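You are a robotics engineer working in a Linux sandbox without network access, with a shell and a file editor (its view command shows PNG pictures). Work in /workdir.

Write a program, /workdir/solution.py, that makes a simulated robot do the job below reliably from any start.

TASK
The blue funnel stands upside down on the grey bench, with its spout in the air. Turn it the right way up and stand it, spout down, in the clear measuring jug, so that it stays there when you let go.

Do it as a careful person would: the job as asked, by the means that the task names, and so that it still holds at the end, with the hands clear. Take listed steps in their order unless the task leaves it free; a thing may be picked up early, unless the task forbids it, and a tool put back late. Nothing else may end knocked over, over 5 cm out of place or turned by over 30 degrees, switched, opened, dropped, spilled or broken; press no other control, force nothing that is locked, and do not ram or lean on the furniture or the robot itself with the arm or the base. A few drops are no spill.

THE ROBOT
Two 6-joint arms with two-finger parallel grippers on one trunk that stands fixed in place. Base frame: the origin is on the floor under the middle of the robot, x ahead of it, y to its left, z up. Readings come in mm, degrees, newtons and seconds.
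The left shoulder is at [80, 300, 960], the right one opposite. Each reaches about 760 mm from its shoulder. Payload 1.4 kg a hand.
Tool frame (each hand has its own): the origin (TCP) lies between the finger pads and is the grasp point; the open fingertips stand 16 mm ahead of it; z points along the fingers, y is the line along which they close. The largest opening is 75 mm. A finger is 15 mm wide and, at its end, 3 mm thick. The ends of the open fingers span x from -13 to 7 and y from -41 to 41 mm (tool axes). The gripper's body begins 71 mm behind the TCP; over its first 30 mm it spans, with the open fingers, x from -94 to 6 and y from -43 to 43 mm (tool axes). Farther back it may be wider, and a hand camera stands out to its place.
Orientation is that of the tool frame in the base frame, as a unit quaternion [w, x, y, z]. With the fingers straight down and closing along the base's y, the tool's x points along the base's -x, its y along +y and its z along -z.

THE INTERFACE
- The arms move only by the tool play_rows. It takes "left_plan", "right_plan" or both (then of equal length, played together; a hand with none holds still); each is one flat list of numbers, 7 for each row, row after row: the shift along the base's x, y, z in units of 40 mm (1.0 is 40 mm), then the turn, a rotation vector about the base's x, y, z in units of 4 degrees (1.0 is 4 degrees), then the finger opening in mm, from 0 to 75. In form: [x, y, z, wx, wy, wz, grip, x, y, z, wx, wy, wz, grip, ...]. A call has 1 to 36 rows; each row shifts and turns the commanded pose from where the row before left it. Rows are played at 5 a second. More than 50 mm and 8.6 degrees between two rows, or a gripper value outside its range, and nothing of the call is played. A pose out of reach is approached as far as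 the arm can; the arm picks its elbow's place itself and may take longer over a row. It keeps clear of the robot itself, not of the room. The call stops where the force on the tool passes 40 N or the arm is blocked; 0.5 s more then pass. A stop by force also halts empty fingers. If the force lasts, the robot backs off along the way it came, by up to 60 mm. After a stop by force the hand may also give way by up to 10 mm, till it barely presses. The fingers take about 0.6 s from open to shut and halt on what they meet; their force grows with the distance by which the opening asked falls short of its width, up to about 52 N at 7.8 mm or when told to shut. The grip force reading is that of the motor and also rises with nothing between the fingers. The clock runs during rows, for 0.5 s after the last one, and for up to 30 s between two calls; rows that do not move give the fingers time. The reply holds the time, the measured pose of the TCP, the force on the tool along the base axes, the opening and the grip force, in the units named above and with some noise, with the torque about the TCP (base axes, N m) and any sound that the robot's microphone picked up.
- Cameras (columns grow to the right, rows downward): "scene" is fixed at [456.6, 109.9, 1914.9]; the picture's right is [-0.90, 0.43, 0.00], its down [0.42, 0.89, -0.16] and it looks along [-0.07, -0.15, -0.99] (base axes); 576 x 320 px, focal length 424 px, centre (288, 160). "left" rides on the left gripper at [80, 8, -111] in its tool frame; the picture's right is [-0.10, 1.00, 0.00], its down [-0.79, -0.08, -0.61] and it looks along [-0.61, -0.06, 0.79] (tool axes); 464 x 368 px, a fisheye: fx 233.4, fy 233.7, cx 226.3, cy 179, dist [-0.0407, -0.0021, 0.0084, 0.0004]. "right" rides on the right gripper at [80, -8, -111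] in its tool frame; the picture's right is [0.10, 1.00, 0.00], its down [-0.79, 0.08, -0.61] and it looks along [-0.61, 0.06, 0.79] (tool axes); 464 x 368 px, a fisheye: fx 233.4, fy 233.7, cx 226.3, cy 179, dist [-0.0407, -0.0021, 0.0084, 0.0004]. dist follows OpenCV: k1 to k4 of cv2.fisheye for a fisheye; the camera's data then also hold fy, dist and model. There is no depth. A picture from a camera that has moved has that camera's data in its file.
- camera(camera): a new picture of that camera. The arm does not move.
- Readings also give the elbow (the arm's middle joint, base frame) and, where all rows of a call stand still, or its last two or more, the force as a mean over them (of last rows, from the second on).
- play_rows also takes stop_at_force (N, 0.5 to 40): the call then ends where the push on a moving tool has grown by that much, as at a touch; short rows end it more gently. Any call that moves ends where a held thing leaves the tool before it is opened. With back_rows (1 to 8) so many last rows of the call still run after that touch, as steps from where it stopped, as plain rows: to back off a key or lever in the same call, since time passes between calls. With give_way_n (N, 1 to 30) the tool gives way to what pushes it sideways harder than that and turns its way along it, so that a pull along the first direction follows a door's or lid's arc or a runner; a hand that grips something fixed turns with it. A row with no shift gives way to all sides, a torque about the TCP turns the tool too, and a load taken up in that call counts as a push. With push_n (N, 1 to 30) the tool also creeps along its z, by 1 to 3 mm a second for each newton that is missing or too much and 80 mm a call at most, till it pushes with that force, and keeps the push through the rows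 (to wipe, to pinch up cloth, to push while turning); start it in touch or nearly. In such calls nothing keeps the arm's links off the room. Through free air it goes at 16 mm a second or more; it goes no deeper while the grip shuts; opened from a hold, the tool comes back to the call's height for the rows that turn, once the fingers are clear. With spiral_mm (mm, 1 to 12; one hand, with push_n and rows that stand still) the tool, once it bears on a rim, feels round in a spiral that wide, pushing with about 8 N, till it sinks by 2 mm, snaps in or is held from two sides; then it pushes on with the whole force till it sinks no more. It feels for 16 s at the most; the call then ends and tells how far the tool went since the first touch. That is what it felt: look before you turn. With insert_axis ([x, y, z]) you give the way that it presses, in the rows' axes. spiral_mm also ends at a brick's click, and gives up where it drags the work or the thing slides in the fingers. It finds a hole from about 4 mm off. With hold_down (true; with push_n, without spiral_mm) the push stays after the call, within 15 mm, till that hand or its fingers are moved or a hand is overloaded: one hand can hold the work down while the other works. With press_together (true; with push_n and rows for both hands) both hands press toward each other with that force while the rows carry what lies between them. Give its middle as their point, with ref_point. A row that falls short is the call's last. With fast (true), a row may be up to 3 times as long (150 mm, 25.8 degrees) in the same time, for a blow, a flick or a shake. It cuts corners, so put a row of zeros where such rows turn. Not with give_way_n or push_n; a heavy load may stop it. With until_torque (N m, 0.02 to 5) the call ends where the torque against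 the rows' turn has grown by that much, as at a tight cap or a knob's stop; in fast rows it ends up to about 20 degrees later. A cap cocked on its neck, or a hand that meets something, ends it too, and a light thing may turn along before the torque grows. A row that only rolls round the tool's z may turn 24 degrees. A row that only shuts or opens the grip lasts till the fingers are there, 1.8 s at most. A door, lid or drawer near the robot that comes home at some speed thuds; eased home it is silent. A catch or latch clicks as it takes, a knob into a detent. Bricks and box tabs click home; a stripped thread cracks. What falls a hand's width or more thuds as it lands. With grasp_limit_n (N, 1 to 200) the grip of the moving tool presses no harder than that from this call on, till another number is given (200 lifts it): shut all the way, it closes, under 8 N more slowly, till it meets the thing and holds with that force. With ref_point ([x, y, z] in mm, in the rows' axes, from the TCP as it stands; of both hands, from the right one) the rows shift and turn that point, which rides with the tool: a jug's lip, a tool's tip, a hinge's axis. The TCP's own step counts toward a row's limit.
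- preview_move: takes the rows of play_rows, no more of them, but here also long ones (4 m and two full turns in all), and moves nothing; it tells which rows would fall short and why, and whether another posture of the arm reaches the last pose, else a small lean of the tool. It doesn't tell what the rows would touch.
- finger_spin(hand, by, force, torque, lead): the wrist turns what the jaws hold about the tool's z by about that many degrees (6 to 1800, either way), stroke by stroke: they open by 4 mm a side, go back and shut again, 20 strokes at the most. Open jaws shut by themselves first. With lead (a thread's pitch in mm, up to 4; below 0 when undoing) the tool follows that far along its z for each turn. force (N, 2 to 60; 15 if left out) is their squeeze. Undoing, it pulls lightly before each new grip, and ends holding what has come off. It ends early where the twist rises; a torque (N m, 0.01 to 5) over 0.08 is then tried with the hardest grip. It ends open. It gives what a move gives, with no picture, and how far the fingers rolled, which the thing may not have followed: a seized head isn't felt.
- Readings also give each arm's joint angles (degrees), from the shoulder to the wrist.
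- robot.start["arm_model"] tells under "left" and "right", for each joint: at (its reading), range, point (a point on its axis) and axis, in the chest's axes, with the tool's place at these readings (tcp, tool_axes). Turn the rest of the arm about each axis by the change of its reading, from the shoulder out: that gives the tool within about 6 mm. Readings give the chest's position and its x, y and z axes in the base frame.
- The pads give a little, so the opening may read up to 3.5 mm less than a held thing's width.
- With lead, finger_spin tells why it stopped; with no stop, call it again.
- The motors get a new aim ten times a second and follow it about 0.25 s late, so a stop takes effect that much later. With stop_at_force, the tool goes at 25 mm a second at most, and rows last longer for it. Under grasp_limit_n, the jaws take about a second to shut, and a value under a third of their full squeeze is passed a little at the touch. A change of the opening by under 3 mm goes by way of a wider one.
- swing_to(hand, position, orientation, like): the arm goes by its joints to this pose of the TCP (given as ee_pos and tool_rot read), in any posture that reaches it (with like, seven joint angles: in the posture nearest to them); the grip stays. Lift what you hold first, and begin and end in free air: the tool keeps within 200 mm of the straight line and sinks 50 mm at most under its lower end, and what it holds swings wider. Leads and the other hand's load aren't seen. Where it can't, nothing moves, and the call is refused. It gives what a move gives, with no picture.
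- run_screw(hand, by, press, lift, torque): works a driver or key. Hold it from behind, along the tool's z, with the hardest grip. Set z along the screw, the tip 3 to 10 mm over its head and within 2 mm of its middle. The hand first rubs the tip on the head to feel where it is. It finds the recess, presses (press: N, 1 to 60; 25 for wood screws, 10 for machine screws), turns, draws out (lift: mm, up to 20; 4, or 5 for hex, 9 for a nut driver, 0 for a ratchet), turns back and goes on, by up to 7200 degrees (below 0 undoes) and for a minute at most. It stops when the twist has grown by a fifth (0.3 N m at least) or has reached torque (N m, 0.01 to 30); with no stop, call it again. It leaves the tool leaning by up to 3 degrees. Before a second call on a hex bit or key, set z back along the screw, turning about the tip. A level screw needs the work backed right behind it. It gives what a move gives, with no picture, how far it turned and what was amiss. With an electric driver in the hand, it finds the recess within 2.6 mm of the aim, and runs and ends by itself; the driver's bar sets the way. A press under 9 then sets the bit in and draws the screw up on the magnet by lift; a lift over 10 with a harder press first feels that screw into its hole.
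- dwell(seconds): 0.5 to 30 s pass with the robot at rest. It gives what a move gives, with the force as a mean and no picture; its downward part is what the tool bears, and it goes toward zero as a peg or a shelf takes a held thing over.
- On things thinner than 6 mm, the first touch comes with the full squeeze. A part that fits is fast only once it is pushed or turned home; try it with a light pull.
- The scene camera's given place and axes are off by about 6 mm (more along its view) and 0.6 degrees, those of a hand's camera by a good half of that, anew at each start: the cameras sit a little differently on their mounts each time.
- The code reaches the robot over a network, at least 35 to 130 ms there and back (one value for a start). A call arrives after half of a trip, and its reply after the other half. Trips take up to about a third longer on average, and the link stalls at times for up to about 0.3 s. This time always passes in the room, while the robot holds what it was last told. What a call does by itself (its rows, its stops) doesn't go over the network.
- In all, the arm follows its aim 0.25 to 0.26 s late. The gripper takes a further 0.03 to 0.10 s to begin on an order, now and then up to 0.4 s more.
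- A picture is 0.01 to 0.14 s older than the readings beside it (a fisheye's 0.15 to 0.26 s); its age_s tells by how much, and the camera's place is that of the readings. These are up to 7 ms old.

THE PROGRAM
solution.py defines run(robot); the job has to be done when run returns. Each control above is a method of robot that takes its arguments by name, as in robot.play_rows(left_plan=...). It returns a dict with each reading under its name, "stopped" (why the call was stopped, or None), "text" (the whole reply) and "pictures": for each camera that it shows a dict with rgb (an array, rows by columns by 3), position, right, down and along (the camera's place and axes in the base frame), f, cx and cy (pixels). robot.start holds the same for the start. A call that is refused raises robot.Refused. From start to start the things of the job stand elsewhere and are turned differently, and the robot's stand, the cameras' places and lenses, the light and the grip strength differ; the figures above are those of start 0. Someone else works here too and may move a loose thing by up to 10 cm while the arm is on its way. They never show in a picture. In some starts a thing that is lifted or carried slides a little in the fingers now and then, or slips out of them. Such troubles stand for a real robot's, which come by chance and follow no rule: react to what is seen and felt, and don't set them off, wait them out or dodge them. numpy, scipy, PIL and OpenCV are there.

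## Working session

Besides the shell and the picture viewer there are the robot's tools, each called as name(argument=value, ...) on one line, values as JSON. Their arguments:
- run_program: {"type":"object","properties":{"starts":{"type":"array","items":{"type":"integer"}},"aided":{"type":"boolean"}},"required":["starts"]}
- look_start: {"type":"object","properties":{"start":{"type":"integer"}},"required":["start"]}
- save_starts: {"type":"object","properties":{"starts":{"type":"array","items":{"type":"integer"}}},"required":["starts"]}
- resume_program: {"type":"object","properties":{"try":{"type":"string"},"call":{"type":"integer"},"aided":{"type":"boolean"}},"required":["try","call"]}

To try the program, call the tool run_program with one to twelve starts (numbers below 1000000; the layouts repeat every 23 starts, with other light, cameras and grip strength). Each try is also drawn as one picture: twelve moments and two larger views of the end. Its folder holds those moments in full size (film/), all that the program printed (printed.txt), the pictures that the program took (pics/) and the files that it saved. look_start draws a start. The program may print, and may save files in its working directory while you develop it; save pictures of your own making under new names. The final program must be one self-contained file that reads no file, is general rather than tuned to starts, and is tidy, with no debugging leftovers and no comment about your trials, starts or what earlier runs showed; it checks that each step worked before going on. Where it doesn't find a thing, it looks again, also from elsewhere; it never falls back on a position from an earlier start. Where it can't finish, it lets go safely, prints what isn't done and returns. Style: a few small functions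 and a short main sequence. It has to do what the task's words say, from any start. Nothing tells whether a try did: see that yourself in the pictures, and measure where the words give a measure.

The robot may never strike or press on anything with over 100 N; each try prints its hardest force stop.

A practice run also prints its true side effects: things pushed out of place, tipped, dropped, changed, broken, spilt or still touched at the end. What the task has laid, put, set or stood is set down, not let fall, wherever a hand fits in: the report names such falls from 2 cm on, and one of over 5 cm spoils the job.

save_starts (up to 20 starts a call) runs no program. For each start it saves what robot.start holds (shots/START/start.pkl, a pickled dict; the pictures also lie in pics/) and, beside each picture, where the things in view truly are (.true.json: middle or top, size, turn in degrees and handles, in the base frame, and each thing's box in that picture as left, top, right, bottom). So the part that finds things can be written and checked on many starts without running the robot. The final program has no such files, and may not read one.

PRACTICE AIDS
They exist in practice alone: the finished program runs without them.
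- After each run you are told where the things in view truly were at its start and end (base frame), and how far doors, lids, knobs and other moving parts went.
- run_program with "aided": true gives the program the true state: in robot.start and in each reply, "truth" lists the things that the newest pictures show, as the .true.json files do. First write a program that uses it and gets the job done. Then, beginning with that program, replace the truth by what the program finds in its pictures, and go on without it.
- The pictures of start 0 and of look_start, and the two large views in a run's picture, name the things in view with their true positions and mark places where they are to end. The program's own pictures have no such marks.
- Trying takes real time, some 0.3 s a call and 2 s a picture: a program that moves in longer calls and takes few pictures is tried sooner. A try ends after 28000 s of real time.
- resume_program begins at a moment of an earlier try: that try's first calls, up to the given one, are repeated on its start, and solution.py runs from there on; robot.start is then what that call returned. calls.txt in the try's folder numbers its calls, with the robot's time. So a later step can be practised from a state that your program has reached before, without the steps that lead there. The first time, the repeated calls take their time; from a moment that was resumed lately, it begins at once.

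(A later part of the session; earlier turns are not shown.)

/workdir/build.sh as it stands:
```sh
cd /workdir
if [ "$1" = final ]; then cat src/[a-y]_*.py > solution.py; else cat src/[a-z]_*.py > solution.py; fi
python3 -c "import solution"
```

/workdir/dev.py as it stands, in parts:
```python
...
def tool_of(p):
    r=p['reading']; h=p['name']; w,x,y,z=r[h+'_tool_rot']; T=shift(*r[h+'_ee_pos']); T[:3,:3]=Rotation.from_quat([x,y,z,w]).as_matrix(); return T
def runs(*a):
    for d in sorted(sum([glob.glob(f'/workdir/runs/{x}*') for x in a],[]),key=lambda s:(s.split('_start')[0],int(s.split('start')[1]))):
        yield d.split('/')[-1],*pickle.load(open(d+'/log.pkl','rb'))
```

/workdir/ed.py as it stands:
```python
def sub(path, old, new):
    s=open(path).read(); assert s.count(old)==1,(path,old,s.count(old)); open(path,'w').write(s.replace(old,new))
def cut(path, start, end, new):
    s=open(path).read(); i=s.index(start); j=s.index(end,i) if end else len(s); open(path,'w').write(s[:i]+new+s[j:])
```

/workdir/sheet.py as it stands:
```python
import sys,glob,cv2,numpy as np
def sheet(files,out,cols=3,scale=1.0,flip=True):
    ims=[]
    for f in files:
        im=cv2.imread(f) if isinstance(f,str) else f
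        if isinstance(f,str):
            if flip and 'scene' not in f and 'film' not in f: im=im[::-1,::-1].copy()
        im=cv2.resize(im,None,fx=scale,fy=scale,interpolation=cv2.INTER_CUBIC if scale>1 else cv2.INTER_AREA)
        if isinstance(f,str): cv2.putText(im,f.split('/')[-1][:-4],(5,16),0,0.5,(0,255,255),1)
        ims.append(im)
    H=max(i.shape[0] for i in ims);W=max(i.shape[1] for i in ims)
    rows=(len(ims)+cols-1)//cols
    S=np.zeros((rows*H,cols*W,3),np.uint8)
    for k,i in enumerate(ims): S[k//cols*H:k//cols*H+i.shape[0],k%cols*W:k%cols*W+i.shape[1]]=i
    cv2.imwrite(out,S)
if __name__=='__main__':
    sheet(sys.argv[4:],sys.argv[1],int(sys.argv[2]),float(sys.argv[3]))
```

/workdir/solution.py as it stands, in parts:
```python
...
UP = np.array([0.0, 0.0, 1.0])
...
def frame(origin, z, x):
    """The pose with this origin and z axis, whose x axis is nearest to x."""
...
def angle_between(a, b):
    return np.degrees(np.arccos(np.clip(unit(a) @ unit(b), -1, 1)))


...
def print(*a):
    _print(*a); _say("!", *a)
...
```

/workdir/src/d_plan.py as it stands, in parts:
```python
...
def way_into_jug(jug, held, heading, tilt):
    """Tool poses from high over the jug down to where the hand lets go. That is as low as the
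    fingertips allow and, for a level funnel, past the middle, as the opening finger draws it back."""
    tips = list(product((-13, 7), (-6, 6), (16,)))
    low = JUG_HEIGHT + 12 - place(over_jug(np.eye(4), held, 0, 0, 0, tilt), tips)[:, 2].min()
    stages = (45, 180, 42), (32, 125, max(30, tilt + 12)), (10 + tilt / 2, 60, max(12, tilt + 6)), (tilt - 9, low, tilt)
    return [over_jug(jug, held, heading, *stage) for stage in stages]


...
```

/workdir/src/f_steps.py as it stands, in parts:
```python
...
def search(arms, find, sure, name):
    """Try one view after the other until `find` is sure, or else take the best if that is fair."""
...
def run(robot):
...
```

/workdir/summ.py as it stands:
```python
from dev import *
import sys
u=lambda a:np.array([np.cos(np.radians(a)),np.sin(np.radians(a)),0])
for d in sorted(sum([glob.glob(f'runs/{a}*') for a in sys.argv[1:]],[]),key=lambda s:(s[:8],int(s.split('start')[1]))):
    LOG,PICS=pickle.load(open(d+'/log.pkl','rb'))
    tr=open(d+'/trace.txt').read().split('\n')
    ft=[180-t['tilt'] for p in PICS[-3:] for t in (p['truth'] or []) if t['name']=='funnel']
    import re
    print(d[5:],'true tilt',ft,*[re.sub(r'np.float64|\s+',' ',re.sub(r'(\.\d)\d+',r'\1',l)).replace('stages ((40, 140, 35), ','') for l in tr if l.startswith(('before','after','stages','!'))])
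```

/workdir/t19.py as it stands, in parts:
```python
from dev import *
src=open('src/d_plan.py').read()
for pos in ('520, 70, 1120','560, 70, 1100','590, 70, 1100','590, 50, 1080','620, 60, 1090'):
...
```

run_program(starts=[122,123,124,125,126,127,128,129,130,131,132,133], aided=true)

```text
start 122: the program ran to its end; ended at 99 s after 54 calls; force stops 0; side effects: none; picture: runs/036_start122/film.png
truly, at the start (base frame, mm): funnel middle [536.0, 56.0, 912.0], turned -115.0 degrees; measuring jug middle [551.0, -161.0, 922.0], turned 78.0 degrees; steel coupon middle [770.0, 260.0, 851.0], turned 174.0 degrees; safety drawer middle [758.0, 222.0, 734.0], slid to 0.0 (shut 0.0, open 400.0); steel coupon middle [790.0, 140.0, 851.0], turned -175.0 degrees
truly, at the end (base frame, mm): funnel middle [557.0, -161.0, 943.0], turned 89.0 degrees; measuring jug middle [551.0, -161.0, 922.0], turned 78.0 degrees
truly, parts that move: safety drawer slides from 0 (shut) to 400 (open) mm: 0 at the start, 0 to 0 on the way, 0 at the end
Done: the funnel stands in the jug.

start 123: the program ran to its end; ended at 120 s after 66 calls; force stops 0; side effects: none; picture: runs/036_start123/film.png
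truly, at the start (base frame, mm): funnel middle [549.0, 213.0, 912.0], turned 165.0 degrees; measuring jug middle [609.0, -168.0, 922.0], turned -4.0 degrees; steel coupon middle [770.0, 260.0, 851.0], turned 174.0 degrees; steel coupon middle [790.0, 140.0, 851.0], turned -175.0 degrees
truly, at the end (base frame, mm): funnel middle [596.0, -156.0, 942.0], turned 138.0 degrees; measuring jug middle [609.0, -168.0, 922.0], turned -4.0 degrees
Trouble in carry_on: the funnel has moved
Done: the funnel stands in the jug.

start 124: the program ran to its end; ended at 93 s after 52 calls; force stops 0; side effects: none; picture: runs/036_start124/film.png
truly, at the start (base frame, mm): funnel middle [528.0, 173.0, 912.0], turned -89.0 degrees; measuring jug middle [519.0, -101.0, 922.0], turned 170.0 degrees; steel coupon middle [720.0, 260.0, 851.0], turned 174.0 degrees; steel coupon middle [740.0, 140.0, 851.0], turned -175.0 degrees
truly, at the end (base frame, mm): funnel middle [530.0, -99.0, 942.0], turned 128.0 degrees; measuring jug middle [519.0, -101.0, 922.0], turned 170.0 degrees
Done: the funnel stands in the jug.

start 125: the program ran to its end; ended at 117 s after 63 calls; force stops 0; side effects: none; picture: runs/036_start125/film.png
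truly, at the start (base frame, mm): funnel middle [565.0, 234.0, 912.0], turned -75.0 degrees; measuring jug middle [516.0, -73.0, 922.0], turned 154.0 degrees; steel coupon middle [770.0, 260.0, 851.0], turned 174.0 degrees; steel coupon middle [790.0, 140.0, 851.0], turned -175.0 degrees
truly, at the end (base frame, mm): funnel middle [538.0, -50.0, 941.0], turned 100.0 degrees; measuring jug middle [516.0, -72.0, 922.0], turned 154.0 degrees
Trouble in carry_on: the funnel has moved
Done: the funnel stands in the jug.

start 126: the program ran to its end; ended at 130 s after 74 calls; force stops 0; side effects: none; picture: runs/036_start126/film.png
truly, at the start (base frame, mm): funnel middle [635.0, 116.0, 912.0], turned -103.0 degrees; measuring jug middle [615.0, -170.0, 922.0], turned -176.0 degrees; steel coupon middle [820.0, 210.0, 851.0], turned 174.0 degrees
truly, at the end (base frame, mm): funnel middle [631.0, -162.0, 942.0], turned 70.0 degrees; measuring jug middle [612.0, -170.0, 922.0], turned -176.0 degrees
truly, parts that move: safety drawer slides from 0 (shut) to 400 (open) mm: 0 at the start, 0 to 0 on the way, 0 at the end
Trouble in carry_on: the funnel has moved
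Done: the funnel stands in the jug.

start 127: the program ran to its end; ended at 106 s after 59 calls; force stops 0; side effects: none; picture: runs/036_start127/film.png
truly, at the start (base frame, mm): funnel middle [572.0, 82.0, 912.0], turned -108.0 degrees; measuring jug middle [675.0, -136.0, 922.0], turned 166.0 degrees; steel coupon middle [770.0, 160.0, 851.0], turned 174.0 degrees; safety drawer middle [758.0, 122.0, 734.0], slid to 0.0 (shut 0.0, open 400.0)
truly, at the end (base frame, mm): funnel middle [681.0, -132.0, 942.0], turned 72.0 degrees; measuring jug middle [675.0, -136.0, 922.0], turned 167.0 degrees
truly, parts that move: safety drawer slides from 0 (shut) to 400 (open) mm: 0 at the start, 0 to 0 on the way, 0 at the end
Done: the funnel stands in the jug.

start 128: the program ran to its end; ended at 105 s after 54 calls; force stops 0; side effects: none; picture: runs/036_start128/film.png
truly, at the start (base frame, mm): funnel middle [453.0, 36.0, 912.0], turned 75.0 degrees; measuring jug middle [472.0, -235.0, 922.0], turned 113.0 degrees; steel coupon middle [720.0, 210.0, 851.0], turned 174.0 degrees; steel coupon middle [740.0, 90.0, 851.0], turned -175.0 degrees
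truly, at the end (base frame, mm): funnel middle [496.0, -252.0, 940.0], turned -70.0 degrees; measuring jug middle [473.0, -235.0, 922.0], turned 113.0 degrees
Done: the funnel stands in the jug.

start 129: the program ran to its end; ended at 116 s after 66 calls; force stops 0; side effects: none; picture: runs/036_start129/film.png
truly, at the start (base frame, mm): funnel middle [466.0, 174.0, 912.0], turned 127.0 degrees; measuring jug middle [507.0, -84.0, 922.0], turned -90.0 degrees; steel coupon middle [720.0, 210.0, 851.0], turned 174.0 degrees; steel coupon middle [740.0, 90.0, 851.0], turned -175.0 degrees
truly, at the end (base frame, mm): funnel middle [527.0, -81.0, 941.0], turned -98.0 degrees; measuring jug middle [507.0, -83.0, 922.0], turned -91.0 degrees
Trouble in carry_on: the funnel has moved
Done: the funnel stands in the jug.

start 130: the program ran to its end; ended at 100 s after 56 calls; force stops 0; side effects: none; picture: runs/036_start130/film.png
truly, at the start (base frame, mm): funnel middle [520.0, 178.0, 912.0], turned -138.0 degrees; measuring jug middle [450.0, -137.0, 922.0], turned -49.0 degrees; steel coupon middle [720.0, 160.0, 851.0], turned 174.0 degrees; safety drawer middle [708.0, 122.0, 734.0], slid to 0.0 (shut 0.0, open 400.0); steel coupon middle [740.0, 40.0, 851.0], turned -175.0 degrees
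truly, at the end (base frame, mm): funnel middle [440.0, -120.0, 942.0], turned 140.0 degrees; measuring jug middle [450.0, -137.0, 922.0], turned -49.0 degrees
truly, parts that move: safety drawer slides from 0 (shut) to 400 (open) mm: 0 at the start, 0 to 0 on the way, 0 at the end
Done: the funnel stands in the jug.

start 131: the program ran to its end; ended at 101 s after 60 calls; force stops 0; side effects: none; picture: runs/036_start131/film.png
truly, at the start (base frame, mm): funnel middle [499.0, 128.0, 912.0], turned -175.0 degrees; measuring jug middle [574.0, -126.0, 922.0], turned 11.0 degrees; steel coupon middle [770.0, 210.0, 851.0], turned 174.0 degrees; steel coupon middle [790.0, 90.0, 851.0], turned -175.0 degrees
truly, at the end (base frame, mm): funnel middle [554.0, -124.0, 942.0], turned 147.0 degrees; measuring jug middle [574.0, -126.0, 922.0], turned 11.0 degrees
Done: the funnel stands in the jug.

start 132: the program ran to its end; ended at 94 s after 55 calls; force stops 0; side effects: none; picture: runs/036_start132/film.png
truly, at the start (base frame, mm): funnel middle [480.0, 209.0, 912.0], turned -56.0 degrees; measuring jug middle [469.0, -148.0, 922.0], turned 129.0 degrees; steel coupon middle [720.0, 260.0, 851.0], turned 174.0 degrees; steel coupon middle [740.0, 140.0, 851.0], turned -175.0 degrees
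truly, at the end (base frame, mm): funnel middle [492.0, -150.0, 943.0], turned 56.0 degrees; measuring jug middle [469.0, -148.0, 922.0], turned 129.0 degrees
Done: the funnel stands in the jug.

start 133: the program ran to its end; ended at 128 s after 73 calls; force stops 0; side effects: none; picture: runs/036_start133/film.png
truly, at the start (base frame, mm): funnel middle [465.0, 202.0, 912.0], turned -69.0 degrees; measuring jug middle [638.0, -166.0, 922.0], turned 86.0 degrees; steel coupon middle [770.0, 210.0, 851.0], turned 174.0 degrees; steel coupon middle [790.0, 90.0, 851.0], turned -175.0 degrees
truly, at the end (base frame, mm): funnel middle [645.0, -175.0, 943.0], turned 31.0 degrees; measuring jug middle [639.0, -167.0, 922.0], turned 87.0 degrees
Trouble in carry_on: the funnel has moved
Done: the funnel stands in the jug.
```

```bash
cd /workdir && python3 summ.py 036 | sed 's/!take [^!b]*//g' ; for d in runs/036*; do grep -h "stopped\|out of reach" $d/printed.txt; done
```

```text
036_start122 true tilt [2, 8, 8] before [ 10.7 -1.2 178.5] 0.8 after [ 1.2 0.5 152.6] 10.6 ! Done: the funnel stands in the jug.
036_start123 true tilt [3, 9, 9] ! Trouble in carry_on: the funnel has moved before [ 7.3 -0.8 182.1] 0.1 after [ 1.2 4.1 157.4] 13.8 ! Done: the funnel stands in the jug.
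036_start124 true tilt [2, 2, 2] before [ 10.1 -0.2 177.2] 0.3 after [ 2.1 1.3 153.5] 3.1 ! Done: the funnel stands in the jug.
036_start125 true tilt [2, 19, 19] ! Trouble in carry_on: the funnel has moved before [ 10.7 1.2 177.1] 0.4 after [ 3.1 -5.5 146.8] 16.7 ! Done: the funnel stands in the jug.
036_start126 true tilt [3, 1, 1] ! Trouble in carry_on: the funnel has moved before [ 9.3 0.1 178.3] 0.2 after [ 0.5 -1.1 159.4] 1.9 ! Done: the funnel stands in the jug.
036_start127 true tilt [14, 9, 9] before [ -4.5 -1.7 189.6] 14.2 after [ -2. -1.8 149.8] 8.8 ! Done: the funnel stands in the jug.
036_start128 true tilt [2, 12, 12] before [ 8.9 0.3 181.7] 0.6 after [ 3.3 -4.7 146.3] 15.3 ! Done: the funnel stands in the jug.
036_start129 true tilt [2, 19, 19] ! Trouble in carry_on: the funnel has moved before [ 9.4 0.8 174.7] 0.5 after [ -3.6 -1.1 145.5] 18.2 ! Done: the funnel stands in the jug.
036_start130 true tilt [2, 5, 5] before [ 10.3 -0.6 175.8] 0.3 after [ 1.9 -2.7 155.4] 5.7 ! Done: the funnel stands in the jug.
036_start131 true tilt [2, 1, 1] before [ 9.7 -0.9 181.9] 0.2 after [ 1.5 0.6 155.4] 2.8 ! Done: the funnel stands in the jug.
036_start132 true tilt [3, 5, 5] before [ 10.7 -1.2 176.8] 0.7 after [ -3. -2.7 157.2] 6.8 ! Done: the funnel stands in the jug.
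036_start133 true tilt [3, 1, 1] ! Trouble in carry_on: the funnel has moved before [ 6.7 -0.3 180.7] 0.6 after [ -1.4 -6. 154.7] 2.8 ! Done: the funnel stands in the jug.
```

```bash
cd /workdir && cat > t22.py <<'EOF'
from dev import *
import sys
from solution import *
np.set_printoptions(precision=0,suppress=True,linewidth=200)
rows=[]
wrap=lambda a:(a+180)%360-180
for name,LOG,PICS in runs(*sys.argv[1:]):
    jl=[i for i,l in enumerate(LOG) if l['fn']=='fit_jug']
    if not jl or jl[-1]+1>=len(LOG): continue
    j=jl[-1]; jug=LOG[j]['out'][0]; before=LOG[j-1]['out'][0]; after=LOG[j+1]['out'][0]
    tool=tool_of(PICS[LOG[j]['pic']])
    F=frame(jug[:3,3],jug[:3,2],tool[:3,3]-before[:3,3])   # x toward the hand
    az=lambda v:np.degrees(np.arctan2(v[1],v[0]))
    a=inv(F)@after; b=inv(F)@before
    tr=lambda p,n:[t for t in p['truth'] if t['name']==n][0]
    try: t=tr(PICS[-1],'funnel'); tj=tr(PICS[-1],'measuring jug'); t0=tr(PICS[LOG[j]['pic']],'funnel')
    except IndexError: continue
    hand=az(F[:3,0])
    up=-a[:3,2]
    g=inv(before)@tool
    rows.append((180-t['tilt'],name,'low side az',round(az(up)),'tab az',round(wrap(t['yaw']-hand)),'tab before',round(wrap(t0['yaw']-hand)),'lip az',round(wrap(tj['yaw']+180-hand)),'before',b[:3,3],round(angle_between(b[:3,2],-UP)),'after',a[:3,3],'grip r,z',round(np.hypot(*g[:2,3])),round(g[2,3]),'open',PICS[LOG[j]['pic']]['reading']['right_opening'],'zc',t['centre'][2]))
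for r in sorted(rows,key=lambda r:-r[0]): print(*r)
EOF
python3 t22.py 026 029 030 033 034 035 036
```

```text
20 029_start6 low side az 13 tab az 172 tab before 176 lip az -49 before [ -9.  -2. 179.] 0 after [ -3.  -2. 150.] grip r,z 54 4 open 6.3 zc 945.0
19 034_start114 low side az 4 tab az -103 tab before -102 lip az -80 before [-10.  -1. 181.] 1 after [  1.  -3. 151.] grip r,z 53 4 open 7.8 zc 941.0
19 036_start125 low side az 36 tab az -106 tab before -110 lip az 128 before [-11.  -1. 177.] 0 after [ -2.  -6. 147.] grip r,z 56 2 open 4.5 zc 941.0
19 036_start129 low side az -32 tab az 55 tab before 57 lip az -118 before [ -9.  -1. 175.] 1 after [ -1.  -4. 145.] grip r,z 53 1 open 7.4 zc 941.0
15 029_start7 low side az 8 tab az -123 tab before -123 lip az 64 before [ -9.   1. 180.] 1 after [ -1.   2. 151.] grip r,z 55 6 open 7.4 zc 943.0
15 029_start9 low side az 32 tab az -141 tab before -143 lip az 147 before [ -8.   1. 176.] 0 after [ -2.  -5. 145.] grip r,z 52 4 open 5.1 zc 941.0
14 030_start11 low side az -1 tab az -112 tab before -109 lip az 161 before [ -8.   0. 180.] 1 after [ -6.   4. 154.] grip r,z 53 4 open 7.3 zc 943.0
12 029_start1 low side az -20 tab az -117 tab before -116 lip az 40 before [  2.   3. 190.] 12 after [ -4.  -0. 148.] grip r,z 56 4 open 4.8 zc 940.0
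12 033_start111 low side az -10 tab az 125 tab before 125 lip az -44 before [-10.   0. 180.] 1 after [  1.  -0. 155.] grip r,z 56 5 open 4.9 zc 943.0
12 034_start115 low side az 5 tab az 113 tab before 115 lip az 85 before [ -9.  -0. 182.] 1 after [  2.   0. 153.] grip r,z 55 5 open 7.6 zc 941.0
12 036_start128 low side az 5 tab az 103 tab before 104 lip az 106 before [ -9.  -0. 182.] 1 after [ -4.  -4. 146.] grip r,z 55 5 open 7.2 zc 940.0
11 026_start29 low side az 5 tab az -125 tab before -126 lip az -50 before [ -8.   2. 178.] 0 after [ -3.   2. 157.] grip r,z 55 4 open 7.0 zc 943.0
11 034_start113 low side az -9 tab az -89 tab before -89 lip az 68 before [-11.  -0. 178.] 1 after [  1.  -2. 147.] grip r,z 60 5 open 5.5 zc 940.0
11 034_start118 low side az 4 tab az -83 tab before -81 lip az -87 before [ -2.   1. 187.] 6 after [  1.   1. 154.] grip r,z 55 6 open 6.5 zc 940.0
10 030_start18 low side az 5 tab az -146 tab before -145 lip az 75 before [ -3.   0. 186.] 6 after [ -2.   2. 159.] grip r,z 56 4 open 4.8 zc 943.0
9 026_start26 low side az 0 tab az -84 tab before -84 lip az -96 before [ -7.   0. 179.] 3 after [  2.   6. 156.] grip r,z 55 4 open 6.3 zc 940.0
9 034_start120 low side az -9 tab az -130 tab before -129 lip az -171 before [ -7.   2. 179.] 3 after [ -3.   4. 154.] grip r,z 54 3 open 6.2 zc 943.0
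9 036_start123 low side az -5 tab az -57 tab before -57 lip az -19 before [ -7.   1. 182.] 0 after [ -2.  -3. 157.] grip r,z 54 6 open 5.3 zc 942.0
9 036_start127 low side az 166 tab az -121 tab before -119 lip az 154 before [  4.   2. 190.] 14 after [ -3.  -1. 150.] grip r,z 56 3 open 6.6 zc 942.0
8 026_start28 low side az -16 tab az -143 tab before -143 lip az -171 before [-10.   1. 182.] 1 after [ -2.   3. 157.] grip r,z 56 6 open 4.8 zc 944.0
8 026_start34 low side az 167 tab az -97 tab before -101 lip az 175 before [ -9.  -1. 174.] 0 after [ 10.  -6. 162.] grip r,z 54 3 open 7.7 zc 942.0
8 029_start14 low side az 7 tab az -113 tab before -118 lip az -130 before [-12.  -0. 174.] 0 after [  4.  -1. 154.] grip r,z 56 4 open 6.5 zc 943.0
8 030_start15 low side az 6 tab az -63 tab before -64 lip az -72 before [-10.   1. 179.] 0 after [  1.   0. 153.] grip r,z 56 5 open 7.8 zc 941.0
8 030_start17 low side az -23 tab az -141 tab before -142 lip az 110 before [-10.  -0. 178.] 0 after [ -3.  -0. 153.] grip r,z 53 3 open 4.4 zc 943.0
8 033_start103 low side az -4 tab az -113 tab before -113 lip az 161 before [-10.   2. 180.] 0 after [ -5.   4. 157.] grip r,z 57 5 open 7.3 zc 943.0
8 036_start122 low side az 11 tab az -104 tab before -104 lip az 65 before [-11.   1. 179.] 1 after [ -0.  -1. 153.] grip r,z 53 3 open 7.0 zc 943.0
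7 026_start25 low side az 15 tab az -67 tab before -67 lip az 179 before [ -9.  -0. 175.] 0 after [ -2.   2. 156.] grip r,z 55 2 open 7.8 zc 942.0
7 026_start35 low side az -6 tab az -111 tab before -107 lip az 153 before [  3.   2. 188.] 12 after [ -6.  -2. 150.] grip r,z 54 3 open 7.0 zc 943.0
7 026_start36 low side az 33 tab az 81 tab before 80 lip az 106 before [-10.  -0. 172.] 0 after [ -3.  -3. 150.] grip r,z 56 2 open 8.0 zc 942.0
7 029_start10 low side az 6 tab az -131 tab before -132 lip az 128 before [ -8.   1. 181.] 1 after [  1.  -2. 155.] grip r,z 55 5 open 7.5 zc 943.0
7 029_start13 low side az 3 tab az 57 tab before 60 lip az 105 before [-10.   0. 175.] 0 after [ -1.   1. 153.] grip r,z 56 3 open 6.6 zc 940.0
7 033_start105 low side az 30 tab az 108 tab before 108 lip az 107 before [ -9.  -0. 181.] 0 after [ -1.  -2. 156.] grip r,z 56 4 open 7.6 zc 942.0
6 030_start4 low side az 3 tab az 74 tab before 75 lip az -168 before [ -9.   0. 181.] 0 after [ -3.   2. 151.] grip r,z 53 4 open 6.3 zc 942.0
6 034_start112 low side az -5 tab az -48 tab before -47 lip az 178 before [-10.   1. 177.] 1 after [ -3.   2. 151.] grip r,z 57 2 open 4.5 zc 942.0
5 026_start30 low side az 22 tab az -103 tab before -103 lip az 65 before [-10.  -0. 181.] 1 after [ -1.  -1. 154.] grip r,z 53 6 open 6.5 zc 942.0
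5 026_start31 low side az -1 tab az -52 tab before -50 lip az -18 before [-10.  -0. 174.] 0 after [ -4.  -2. 155.] grip r,z 49 3 open 4.6 zc 942.0
5 030_start12 low side az 1 tab az -117 tab before -120 lip az 144 before [  5.   2. 189.] 11 after [ -3.   3. 153.] grip r,z 55 5 open 7.3 zc 943.0
5 033_start102 low side az 5 tab az -109 tab before -110 lip az 119 before [ -6.  -1. 177.] 2 after [  0.   1. 154.] grip r,z 56 2 open 3.9 zc 942.0
5 033_start104 low side az -3 tab az -118 tab before -117 lip az 152 before [  3.   0. 188.] 12 after [ -5.   1. 150.] grip r,z 55 4 open 4.6 zc 943.0
5 033_start110 low side az 13 tab az -150 tab before -148 lip az 64 before [ -8.  -1. 183.] 0 after [ -4.   5. 157.] grip r,z 55 6 open 6.7 zc 944.0
5 034_start103 low side az 14 tab az -111 tab before -113 lip az 171 before [ -8.   2. 184.] 1 after [ -8.   1. 158.] grip r,z 56 6 open 7.3 zc 943.0
5 034_start117 low side az 12 tab az -112 tab before -111 lip az -179 before [-10.   0. 177.] 0 after [ -3.   2. 156.] grip r,z 56 5 open 5.0 zc 943.0
5 034_start119 low side az 0 tab az 99 tab before 96 lip az -167 before [-10.   0. 177.] 0 after [ -3.   2. 151.] grip r,z 51 4 open 6.1 zc 943.0
5 034_start121 low side az 132 tab az -151 tab before -150 lip az -51 before [ -9.   1. 182.] 0 after [ -0.  -2. 157.] grip r,z 54 6 open 6.5 zc 941.0
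5 036_start130 low side az -10 tab az -63 tab before -60 lip az -72 before [-10.   1. 176.] 0 after [  2.   3. 155.] grip r,z 55 3 open 7.7 zc 942.0
5 036_start132 low side az 1 tab az -142 tab before -139 lip az 111 before [-11.   1. 177.] 1 after [ -4.   2. 157.] grip r,z 50 2 open 5.8 zc 943.0
4 029_start19 low side az 157 tab az 103 tab before 107 lip az -44 before [ -9.  -1. 178.] 1 after [  9.   0. 154.] grip r,z 50 6 open 7.6 zc 943.0
4 030_start0 low side az 38 tab az 113 tab before 113 lip az 85 before [-10.   0. 178.] 1 after [  0.  -2. 154.] grip r,z 51 1 open 7.8 zc 942.0
4 033_start101 low side az 8 tab az -100 tab before -98 lip az 148 before [ -0.   0. 184.] 6 after [  2.  -1. 156.] grip r,z 54 3 open 3.5 zc 942.0
3 026_start27 low side az -166 tab az 95 tab before 95 lip az -167 before [ -9.   0. 168.] 1 after [  3.   2. 157.] grip r,z 71 -8 open 5.6 zc 943.0
3 026_start32 low side az -10 tab az -73 tab before -67 lip az 148 before [-10.  -1. 176.] 0 after [ -0.   0. 151.] grip r,z 53 5 open 7.7 zc 942.0
3 029_start2 low side az 28 tab az -116 tab before -114 lip az 179 before [ -9.   0. 174.] 1 after [  0.   4. 159.] grip r,z 51 2 open 6.6 zc 943.0
3 029_start5 low side az 18 tab az -151 tab before -151 lip az -172 before [-10.   1. 178.] 1 after [ -5.   1. 153.] grip r,z 52 3 open 8.1 zc 943.0
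3 030_start3 low side az 64 tab az -78 tab before -78 lip az -97 before [ -6.  -1. 182.] 3 after [  3.   3. 157.] grip r,z 57 5 open 5.0 zc 943.0
3 033_start106 low side az -26 tab az 66 tab before 65 lip az -120 before [ -7.   1. 176.] 0 after [  4.   2. 154.] grip r,z 57 3 open 4.7 zc 943.0
3 033_start108 low side az 8 tab az -68 tab before -67 lip az -8 before [-10.  -0. 181.] 0 after [ -4.  -2. 153.] grip r,z 51 5 open 7.6 zc 942.0
3 033_start109 low side az -16 tab az -146 tab before -143 lip az 111 before [ -9.   2. 180.] 0 after [ -1.   2. 157.] grip r,z 56 7 open 5.1 zc 942.0
3 035_start112 low side az -3 tab az -51 tab before -50 lip az -165 before [-10.  -1. 184.] 0 after [ -2.   1. 154.] grip r,z 55 7 open 4.5 zc 942.0
2 026_start33 low side az 23 tab az -107 tab before -111 lip az 128 before [ -8.   1. 176.] 0 after [ -2.  -5. 150.] grip r,z 55 4 open 5.1 zc 943.0
2 029_start0 low side az 0 tab az -84 tab before -82 lip az 85 before [-10.   2. 177.] 1 after [  3.   3. 156.] grip r,z 50 4 open 5.8 zc 942.0
2 029_start16 low side az 39 tab az -104 tab before -105 lip az -9 before [ -9.   2. 177.] 0 after [ -1.  -0. 158.] grip r,z 52 2 open 7.4 zc 943.0
2 033_start100 low side az 33 tab az 40 tab before 42 lip az -19 before [ -8.  -0. 187.] 0 after [ -2.  -3. 156.] grip r,z 56 12 open 7.9 zc 942.0
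2 034_start116 low side az 102 tab az -103 tab before -102 lip az 30 before [  1.   0. 189.] 9 after [  3.   2. 154.] grip r,z 54 4 open 7.0 zc 942.0
2 036_start124 low side az -27 tab az -74 tab before -69 lip az 148 before [-10.   0. 177.] 0 after [  2.   0. 153.] grip r,z 51 3 open 7.7 zc 942.0
1 033_start107 low side az 18 tab az -64 tab before -62 lip az -72 before [ -8.  -0. 180.] 1 after [  3.   2. 155.] grip r,z 55 4 open 5.5 zc 942.0
1 034_start106 low side az -1 tab az 55 tab before 59 lip az -118 before [-10.  -1. 176.] 1 after [  5.  -0. 157.] grip r,z 57 3 open 6.6 zc 943.0
1 036_start126 low side az 26 tab az -123 tab before -123 lip az 171 before [ -9.  -0. 178.] 0 after [  0.  -1. 159.] grip r,z 54 6 open 5.7 zc 942.0
1 036_start131 low side az 2 tab az -52 tab before -55 lip az -8 before [-10.   1. 182.] 0 after [ -1.  -1. 155.] grip r,z 56 7 open 6.0 zc 942.0
1 036_start133 low side az 73 tab az -162 tab before -158 lip az 74 before [ -7.   0. 181.] 1 after [ -5.   3. 155.] grip r,z 53 3 open 7.8 zc 943.0
```

```bash
cd /workdir && python3 - <<'EOF'
from ed import sub
sub('src/d_plan.py','(tilt - 9, low, tilt)','(tilt - 6, low, tilt)')
EOF
sh build.sh; cat > t23.py <<'EOF'
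import subprocess,sys,re,numpy as np
out=subprocess.run(['python3','t22.py',*sys.argv[1:]],capture_output=True,text=True).stdout
v=[]
for l in out.splitlines():
    t=int(l.split()[0]); az=int(re.search(r'side az (-?\d+)',l)[1]); b=[float(x) for x in re.search(r'before \[(.*?)\] (\d+)',l)[1].split()]; bt=int(re.search(r'before \[(.*?)\] (\d+)',l)[2])
    v.append((t*np.cos(np.radians(az)),t,b[0],b[2],bt))
v=np.array(v); o=np.argsort(v[:,0])
print('signed lean',np.round(v[o,0]).astype(int).tolist()); print('tilt before',v[o,4].astype(int).tolist())
print('mean %.1f sd %.1f  mean abs %.1f max %d'%(v[:,0].mean(),v[:,0].std(),v[:,1].mean(),v[:,1].max()))
k=v[:,4]<4; print('level only: mean %.1f sd %.1f'%(v[k,0].mean(),v[k,0].std()),'corr with x,z',np.corrcoef(v[k].T)[0,2:4].round(2))
EOF
python3 t23.py 026 029 030 033 034 035 036
```

```text
signed lean [-9, -8, -4, -3, -3, 0, 0, 1, 1, 1, 1, 1, 2, 2, 2, 2, 2, 3, 3, 3, 3, 3, 3, 3, 3, 4, 5, 5, 5, 5, 5, 5, 5, 5, 5, 5, 5, 6, 6, 6, 6, 7, 7, 7, 7, 7, 8, 8, 8, 8, 8, 9, 9, 9, 10, 11, 11, 11, 11, 12, 12, 12, 13, 14, 15, 15, 16, 19, 19]
tilt before [14, 0, 1, 0, 1, 9, 1, 0, 1, 0, 1, 3, 0, 0, 0, 0, 1, 1, 0, 1, 0, 0, 0, 0, 1, 6, 1, 1, 0, 0, 0, 2, 12, 11, 1, 0, 0, 0, 1, 0, 0, 0, 1, 12, 0, 0, 1, 1, 0, 0, 0, 3, 0, 3, 6, 1, 0, 6, 12, 1, 1, 1, 0, 1, 1, 0, 1, 1, 0]
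mean 5.7 sd 5.4  mean abs 6.9 max 20
level only: mean 5.9 sd 5.3 corr with x,z [-0.09  0.13]
```

run_program(starts=[114,125,129,128,115,111,6,34,19,127,133,106], aided=true)

```text
start 114: the program ran to its end; ended at 116 s after 64 calls; force stops 0; side effects: none; picture: runs/037_start114/film.png
truly, at the start (base frame, mm): funnel middle [502.0, 112.0, 912.0], turned -111.0 degrees; measuring jug middle [526.0, -246.0, 922.0], turned -72.0 degrees; steel coupon middle [720.0, 210.0, 851.0], turned 174.0 degrees; safety drawer middle [708.0, 172.0, 734.0], slid to 0.0 (shut 0.0, open 400.0); steel coupon middle [740.0, 90.0, 851.0], turned -175.0 degrees
truly, at the end (base frame, mm): funnel middle [531.0, -226.0, 942.0], turned 93.0 degrees; measuring jug middle [526.0, -246.0, 922.0], turned -72.0 degrees
truly, parts that move: safety drawer slides from 0 (shut) to 400 (open) mm: 0 at the start, 0 to 0 on the way, 0 at the end
Trouble in carry_on: the funnel has moved
Done: the funnel stands in the jug.

start 125: the program ran to its end; ended at 215 s after 110 calls; force stops 0; side effects: none; picture: runs/037_start125/film.png
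truly, at the start (base frame, mm): funnel middle [565.0, 234.0, 912.0], turned -75.0 degrees; measuring jug middle [516.0, -73.0, 922.0], turned 154.0 degrees; steel coupon middle [770.0, 260.0, 851.0], turned 174.0 degrees; steel coupon middle [790.0, 140.0, 851.0], turned -175.0 degrees
truly, at the end (base frame, mm): funnel middle [536.0, -65.0, 943.0], turned 105.0 degrees; measuring jug middle [516.0, -72.0, 922.0], turned 154.0 degrees
truly, parts that move: safety drawer slides from 0 (shut) to 400 (open) mm: 0 at the start, 0 to 0 on the way, 0 at the end
Trouble in carry_on: the funnel has moved
Trouble in carry_on: the left hand cannot reach there
Trouble in carry_on: the left hand cannot reach there
Trouble in carry_on: the left hand cannot reach there
Trouble in carry_on: the left hand cannot reach there
Done: the funnel stands in the jug.

start 129: the program ran to its end; ended at 109 s after 65 calls; force stops 0; side effects: none; picture: runs/037_start129/film.png
truly, at the start (base frame, mm): funnel middle [466.0, 174.0, 912.0], turned 127.0 degrees; measuring jug middle [507.0, -84.0, 922.0], turned -90.0 degrees; steel coupon middle [720.0, 210.0, 851.0], turned 174.0 degrees; steel coupon middle [740.0, 90.0, 851.0], turned -175.0 degrees
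truly, at the end (base frame, mm): funnel middle [515.0, -72.0, 942.0], turned -97.0 degrees; measuring jug middle [509.0, -80.0, 922.0], turned -93.0 degrees
Done: the funnel stands in the jug.

start 128: the program ran to its end; ended at 99 s after 52 calls; force stops 0; side effects: none; picture: runs/037_start128/film.png
truly, at the start (base frame, mm): funnel middle [453.0, 36.0, 912.0], turned 75.0 degrees; measuring jug middle [472.0, -235.0, 922.0], turned 113.0 degrees; steel coupon middle [720.0, 210.0, 851.0], turned 174.0 degrees; steel coupon middle [740.0, 90.0, 851.0], turned -175.0 degrees
truly, at the end (base frame, mm): funnel middle [491.0, -249.0, 942.0], turned -65.0 degrees; measuring jug middle [473.0, -235.0, 922.0], turned 113.0 degrees
Done: the funnel stands in the jug.

start 115: the program ran to its end; ended at 119 s after 67 calls; force stops 0; side effects: none; picture: runs/037_start115/film.png
truly, at the start (base frame, mm): funnel middle [503.0, 179.0, 912.0], turned 37.0 degrees; measuring jug middle [495.0, -115.0, 922.0], turned 105.0 degrees; steel coupon middle [720.0, 260.0, 851.0], turned 174.0 degrees; steel coupon middle [740.0, 140.0, 851.0], turned -175.0 degrees
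truly, at the end (base frame, mm): funnel middle [508.0, -132.0, 943.0], turned -32.0 degrees; measuring jug middle [495.0, -115.0, 922.0], turned 105.0 degrees
Trouble in carry_on: the funnel has moved
Done: the funnel stands in the jug.

start 111: the program ran to its end; ended at 96 s after 54 calls; force stops 0; side effects: none; picture: runs/037_start111/film.png
truly, at the start (base frame, mm): funnel middle [488.0, 191.0, 912.0], turned 12.0 degrees; measuring jug middle [537.0, -209.0, 922.0], turned -34.0 degrees; steel coupon middle [770.0, 210.0, 851.0], turned 174.0 degrees; steel coupon middle [790.0, 90.0, 851.0], turned -175.0 degrees
truly, at the end (base frame, mm): funnel middle [541.0, -202.0, 943.0], turned -43.0 degrees; measuring jug middle [537.0, -209.0, 922.0], turned -34.0 degrees
Done: the funnel stands in the jug.

start 6: the program ran to its end; ended at 96 s after 56 calls; force stops 0; side effects: none; picture: runs/037_start6/film.png
truly, at the start (base frame, mm): funnel middle [444.0, 95.0, 912.0], turned -73.0 degrees; measuring jug middle [513.0, -315.0, 922.0], turned -49.0 degrees; steel coupon middle [720.0, 160.0, 851.0], turned 174.0 degrees; safety drawer middle [708.0, 122.0, 734.0], slid to 0.0 (shut 0.0, open 400.0); steel coupon middle [740.0, 40.0, 851.0], turned -175.0 degrees
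truly, at the end (base frame, mm): funnel middle [517.0, -296.0, 943.0], turned 79.0 degrees; measuring jug middle [513.0, -315.0, 922.0], turned -49.0 degrees
truly, parts that move: safety drawer slides from 0 (shut) to 400 (open) mm: 0 at the start, 0 to 0 on the way, 0 at the end
Done: the funnel stands in the jug.

start 34: the program ran to its end; ended at 103 s after 60 calls; force stops 0; side effects: none; picture: runs/037_start34/film.png
truly, at the start (base frame, mm): funnel middle [635.0, 116.0, 912.0], turned -103.0 degrees; measuring jug middle [615.0, -170.0, 922.0], turned -176.0 degrees; steel coupon middle [820.0, 210.0, 851.0], turned 174.0 degrees
truly, at the end (base frame, mm): funnel middle [624.0, -156.0, 943.0], turned 77.0 degrees; measuring jug middle [616.0, -169.0, 922.0], turned -176.0 degrees
truly, parts that move: safety drawer slides from 0 (shut) to 400 (open) mm: 0 at the start, 0 to 0 on the way, 0 at the end
Done: the funnel stands in the jug.

start 19: the program ran to its end; ended at 99 s after 53 calls; force stops 0; side effects: none; picture: runs/037_start19/film.png
truly, at the start (base frame, mm): funnel middle [488.0, 191.0, 912.0], turned 12.0 degrees; measuring jug middle [537.0, -209.0, 922.0], turned -34.0 degrees; steel coupon middle [770.0, 210.0, 851.0], turned 174.0 degrees; steel coupon middle [790.0, 90.0, 851.0], turned -175.0 degrees
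truly, at the end (base frame, mm): funnel middle [537.0, -211.0, 943.0], turned -38.0 degrees; measuring jug middle [537.0, -209.0, 922.0], turned -34.0 degrees
Done: the funnel stands in the jug.

start 127: the program ran to its end; ended at 94 s after 50 calls; force stops 0; side effects: none; picture: runs/037_start127/film.png
truly, at the start (base frame, mm): funnel middle [572.0, 82.0, 912.0], turned -108.0 degrees; measuring jug middle [675.0, -136.0, 922.0], turned 166.0 degrees; steel coupon middle [770.0, 160.0, 851.0], turned 174.0 degrees; safety drawer middle [758.0, 122.0, 734.0], slid to 0.0 (shut 0.0, open 400.0)
truly, at the end (base frame, mm): funnel middle [687.0, -128.0, 943.0], turned 73.0 degrees; measuring jug middle [675.0, -136.0, 922.0], turned 166.0 degrees
truly, parts that move: safety drawer slides from 0 (shut) to 400 (open) mm: 0 at the start, 0 to 0 on the way, 0 at the end
Done: the funnel stands in the jug.

start 133: the program ran to its end; ended at 108 s after 61 calls; force stops 0; side effects: none; picture: runs/037_start133/film.png
truly, at the start (base frame, mm): funnel middle [465.0, 202.0, 912.0], turned -69.0 degrees; measuring jug middle [638.0, -166.0, 922.0], turned 86.0 degrees; steel coupon middle [770.0, 210.0, 851.0], turned 174.0 degrees; steel coupon middle [790.0, 90.0, 851.0], turned -175.0 degrees
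truly, at the end (base frame, mm): funnel middle [639.0, -170.0, 942.0], turned 46.0 degrees; measuring jug middle [638.0, -166.0, 922.0], turned 87.0 degrees
Done: the funnel stands in the jug.

start 106: the program ran to its end; ended at 104 s after 57 calls; force stops 0; side effects: none; picture: runs/037_start106/film.png
truly, at the start (base frame, mm): funnel middle [466.0, 174.0, 912.0], turned 127.0 degrees; measuring jug middle [507.0, -84.0, 922.0], turned -90.0 degrees; steel coupon middle [720.0, 210.0, 851.0], turned 174.0 degrees; steel coupon middle [740.0, 90.0, 851.0], turned -175.0 degrees
truly, at the end (base frame, mm): funnel middle [510.0, -73.0, 942.0], turned -82.0 degrees; measuring jug middle [507.0, -84.0, 922.0], turned -90.0 degrees
Done: the funnel stands in the jug.
```

```bash
cd /workdir && python3 t23.py 037; python3 t22.py 037 | cut -c1-140; grep -v "^[0-9]* camera" runs/037_start125/trace.txt | sed -n '5,62p' | cut -c1-140
```

```text
signed lean [-4, -2, -1, 2, 2, 3, 5, 6, 7, 8, 9, 9]
tilt before [1, 15, 0, 0, 1, 1, 1, 1, 1, 1, 0, 1]
mean 3.7 sd 4.0  mean abs 5.7 max 9
level only: mean 4.2 sd 3.9 corr with x,z [ 0.03 -0.33]
9 037_start6 low side az -11 tab az -102 tab before -103 lip az -50 before [ -5.  -2. 179.] 1 after [ -4.   1. 156.] grip r,z 54 3 open 4.5 
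9 037_start114 low side az -22 tab az -95 tab before -94 lip az -80 before [ -7.  -0. 176.] 1 after [  1.  -1. 153.] grip r,z 54 2 open 7.4 
9 037_start128 low side az 16 tab az 108 tab before 108 lip az 106 before [ -8.   0. 176.] 0 after [ -4.  -5. 149.] grip r,z 56 4 open 7.2 z
7 037_start111 low side az 15 tab az 127 tab before 136 lip az -44 before [ -7.  -1. 179.] 1 after [ -1.  -4. 153.] grip r,z 56 5 open 7.5 z
6 037_start34 low side az 129 tab az -116 tab before -113 lip az 171 before [ -7.  -0. 179.] 1 after [  0.  -2. 159.] grip r,z 53 4 open 6.1
6 037_start125 low side az 22 tab az -100 tab before -101 lip az 129 before [ -6.  -0. 182.] 1 after [ -1.  -2. 155.] grip r,z 55 5 open 6.2
5 037_start129 low side az 6 tab az 56 tab before 60 lip az -120 before [ -5.  -2. 177.] 1 after [ -0.  -2. 152.] grip r,z 52 1 open 7.4 zc 
5 037_start133 low side az 96 tab az -146 tab before -147 lip az 75 before [ -5.   1. 180.] 0 after [ -2.  -0. 156.] grip r,z 53 3 open 6.0 
4 037_start106 low side az 52 tab az 70 tab before 70 lip az -118 before [ -8.  -0. 176.] 1 after [  4.   0. 155.] grip r,z 56 4 open 5.5 zc
3 037_start19 low side az -17 tab az 133 tab before 134 lip az -43 before [ -6.   2. 179.] 1 after [ -2.  -0. 150.] grip r,z 51 3 open 7.6 z
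3 037_start127 low side az 122 tab az -120 tab before -120 lip az 153 before [  9.  -2. 191.] 15 after [ -1.  -2. 151.] grip r,z 56 3 open 7
2 037_start115 low side az 36 tab az 126 tab before 126 lip az 83 before [ -8.  -1. 181.] 0 after [  2.  -0. 153.] grip r,z 54 6 open 4.8 zc
5 t14 left 14 [ 437.6  260.9 1035.5] q [ 6  4 90 53 90  0] F [-1  1 -1] o 75.0 0.1
   see_funnel pic 2 [576.5 236.6 862.3] [ -4.   4. 100.] d [ 22.  -12.3  12.3] [-2.6 -2.4 -0. ] q 97
7 t16 left 7 [ 519.1  247.1 1017. ] q [ 6 13 89 35 90  3] F [-3  1 -1] o 75.0 0.0
8 t18 left 5 [ 529.4  246.  1008.8] q [ 6 15 89 33 90  3] F [-1  1  1] o 75.0 0.1
9 t19 left 4 [ 529.7  245.4 1003.2] q [ 6 15 90 32 90  3] F [-3  1 -1] o 75.0 0.1
10 t20 left 4 [ 529.5  245.3 1003.2] q [ 6 15 90 32 90  3] F [-2  0  0] o 75.0 0.0
   see_funnel pic 3 [566.1 324.9 857. ] [ -6.   5. 100.] d [-10.4  88.2  -5.3] [-0.1 -1.1  0. ] q 0 0 0 0 0 0 0 91
! Trouble in carry_on: the funnel has moved
12 t22 right 0 [ 271.7 -391.7 1089.6] q [-29 -20  97  76  76 -25] F [2 0 1] o 75.0 0.1
13 t24 left 9 [ 484.8  250.3 1050.1] q [ 6  6 89 42 90  3] F [3 1 0] o 75.0 0.0
14 t28 left 15 [ 269.7  389.6 1093.8] q [-28 -20  96  76  77 -25] F [2 1 3] o 75.0 0.1
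   find_funnel pic 4 [527.7 314.1 903.1] [ 62.  68. -38.] q 98.0 2.6s
   find_jug pic 5 [519.9 -75.2 850. ] [  0.   0. 100.] q 85.0 0.3s
17 t34 left 12 [ 440.1  337.6 1016.7] q [-6  5 93 50 89 -1] F [-3  0 -2] o 75.0 0.0
   see_funnel pic 6 [563.7 331.3 865.9] [99. 10.  3.] d [ 35.9  17.2 -37.3] [ 11.8 -21.8 -41.3] q 39 27 0 26 22 27 23 63
19 t40 left 20 [501.7 351.9 964.9] q [ -4   1 130  -6  83 -76] F [4 1 1] o 75.0 0.0
20 t41 left 4 [505.3 348.5 958. ] q [ -3   2 130  -8  83 -77] F [-3  0  0] o 75.0 0.0
21 t42 left 4 [511.3 349.6 959.8] q [ -3   3 129  -8  84 -77] F [-3  1  0] o 75.0 0.0
22 t44 left 4 [511.4 349.8 959.7] q [ -3   3 129  -8  84 -77] F [-1 -1  0] o 75.0 0.1
   see_funnel pic 7 [550.9 332.8 858.4] [ 82. -57.   1.] d [-12.7   1.5  -7.5] [  8.8  -1.  -40.5] q 28 23 16 29 13 25 26 66
! Trouble in carry_on: the left hand cannot reach there
24 t46 right 0 [ 271.3 -391.5 1089.2] q [-29 -20  97  76  76 -25] F [2 0 1] o 75.0 0.1
25 t48 left 9 [456.7 354.2 998.7] q [ -5 -13 134   2  82 -78] F [ 4 -1  1] o 75.0 0.0
26 t53 left 20 [ 266.5  390.2 1086.5] q [-29 -20  98  76  75 -26] F [ 1 -1 -2] o 75.0 0.1
   find_funnel pic 8 [527.7 314.1 903.1] [ 62.  68. -38.] q 97.0 1.7s
   find_jug pic 9 [518.9 -75.2 850. ] [  0.   0. 100.] q 91.0 0.2s
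29 t58 left 12 [ 443.1  336.3 1021.6] q [-6  5 93 50 90  0] F [-4  0 -2] o 75.0 0.0
   see_funnel pic 10 [565.3 332.1 860.2] [100.   6.   7.] d [ 37.7  18.  -43. ] [ 13.8 -23.7 -43.9] q 41 26 0 28 21 28 32 65
31 t64 left 21 [499.4 353.5 955.2] q [ -5   1 134 -12  81 -80] F [4 0 0] o 75.0 0.2
32 t66 left 4 [505.6 348.7 953. ] q [ -4   2 134 -15  81 -80] F [-2  1  1] o 75.0 0.0
33 t67 left 4 [507.6 350.  949.1] q [ -4   3 134 -15  82 -80] F [-4  1  0] o 75.0 0.0
   see_funnel pic 11 [549.9 333.7 857.3] [ 81. -58.  11.] d [-15.4   1.6  -2.9] [ 10.   -5.  -37.7] q 30 24 20 38 5 25 31 60
! Trouble in carry_on: the left hand cannot reach there
35 t69 right 0 [ 271.  -391.4 1089. ] q [-29 -20  97  76  76 -25] F [1 0 0] o 75.0 0.1
36 t72 left 9 [454.5 356.3 988.5] q [ -6 -13 139  -4  80 -81] F [4 0 0] o 75.0 0.1
37 t77 left 21 [ 267.8  390.2 1086. ] q [-29 -20  98  76  76 -26] F [ 0 -1 -1] o 75.0 0.2
   find_funnel pic 12 [527.7 314.  903.1] [ 62.  69. -38.] q 97.0 2.7s
   find_jug pic 13 [518.9 -74.8 850. ] [  0.   0. 100.] q 87.0 0.3s
40 t83 left 12 [ 441.1  336.7 1021.8] q [-6  5 93 50 90  0] F [-5  0 -2] o 75.0 0.0
   see_funnel pic 14 [564.3 332.1 861.9] [99.  8.  8.] d [ 36.5  18.  -41.2] [ 13.8 -23.7 -42.9] q 37 26 0 29 22 27 27 64
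42 t89 left 21 [499.5 352.2 958.1] q [ -4   0 134 -12  82 -79] F [ 4  1 -1] o 75.0 0.0
43 t90 left 4 [505.4 348.2 956.4] q [ -4   2 134 -15  83 -79] F [-1  0  1] o 75.0 0.1
44 t92 left 4 [505.4 348.9 950.8] q [ -3   3 134 -15  83 -79] F [-3  0  0] o 75.0 0.1
45 t93 left 4 [507.2 349.4 951.3] q [ -4   3 134 -15  83 -79] F [-4  0  0] o 75.0 0.1
   see_funnel pic 15 [549.7 333.1 858.1] [ 82. -56.  10.] d [-14.6   1.   -3.8] [ 10.1  -4.1 -37.9] q 28 23 22 39 6 26 28 61
! Trouble in carry_on: the left hand cannot reach there
47 t95 right 0 [ 270.7 -391.5 1088.9] q [-29 -20  97  76  76 -25] F [2 1 0] o 75.0 0.0
48 t98 left 9 [452.8 354.1 990.2] q [ -5 -14 139  -3  82 -80] F [ 3 -1  1] o 75.0 0.0
49 t102 left 21 [ 268.   392.1 1083.8] q [-30 -20  98  76  75 -27] F [ 0  0 -2] o 75.0 0.0
   find_funnel pic 16 [527.7 314.  903.1] [ 62.  69. -38.] q 97.0 2.8s
   find_jug pic 17 [519.1 -75.2 850. ] [  0.   0. 100.] q 88.0 0.3s
52 t109 left 12 [ 441.   337.  1023.2] q [-6  5 93 50 90  0] F [-3  0 -2] o 75.0 0.0
   see_funnel pic 18 [565.7 332.2 860.5] [100.   6.   8.] d [ 38.   18.1 -42.7] [ 14.  -23.9 -44.1] q 35 26 0 30 23 28 27 66
54 t115 left 21 [500.7 352.5 956.3] q [ -5   1 134 -13  81 -80] F [3 0 1] o 75.0 0.1
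55 t116 left 4 [506.4 348.5 953.6] q [ -4   2 134 -15  81 -80] F [-1  0  2] o 75.0 0.0
56 t118 left 4 [507.2 349.4 948.5] q [ -4   3 134 -15  82 -80] F [-3 -1 -1] o 75.0 0.0
57 t119 left 4 [509.7 351.  952.5] q [ -4   3 133 -15  82 -80] F [-3  0  0] o 75.0 0.0
   see_funnel pic 19 [550.4 332.6 857.8] [ 81. -59.   8.] d [-15.3   0.4  -2.7] [ 10.2  -2.8 -38.4] q 26 22 22 37 6 25 32 61
```

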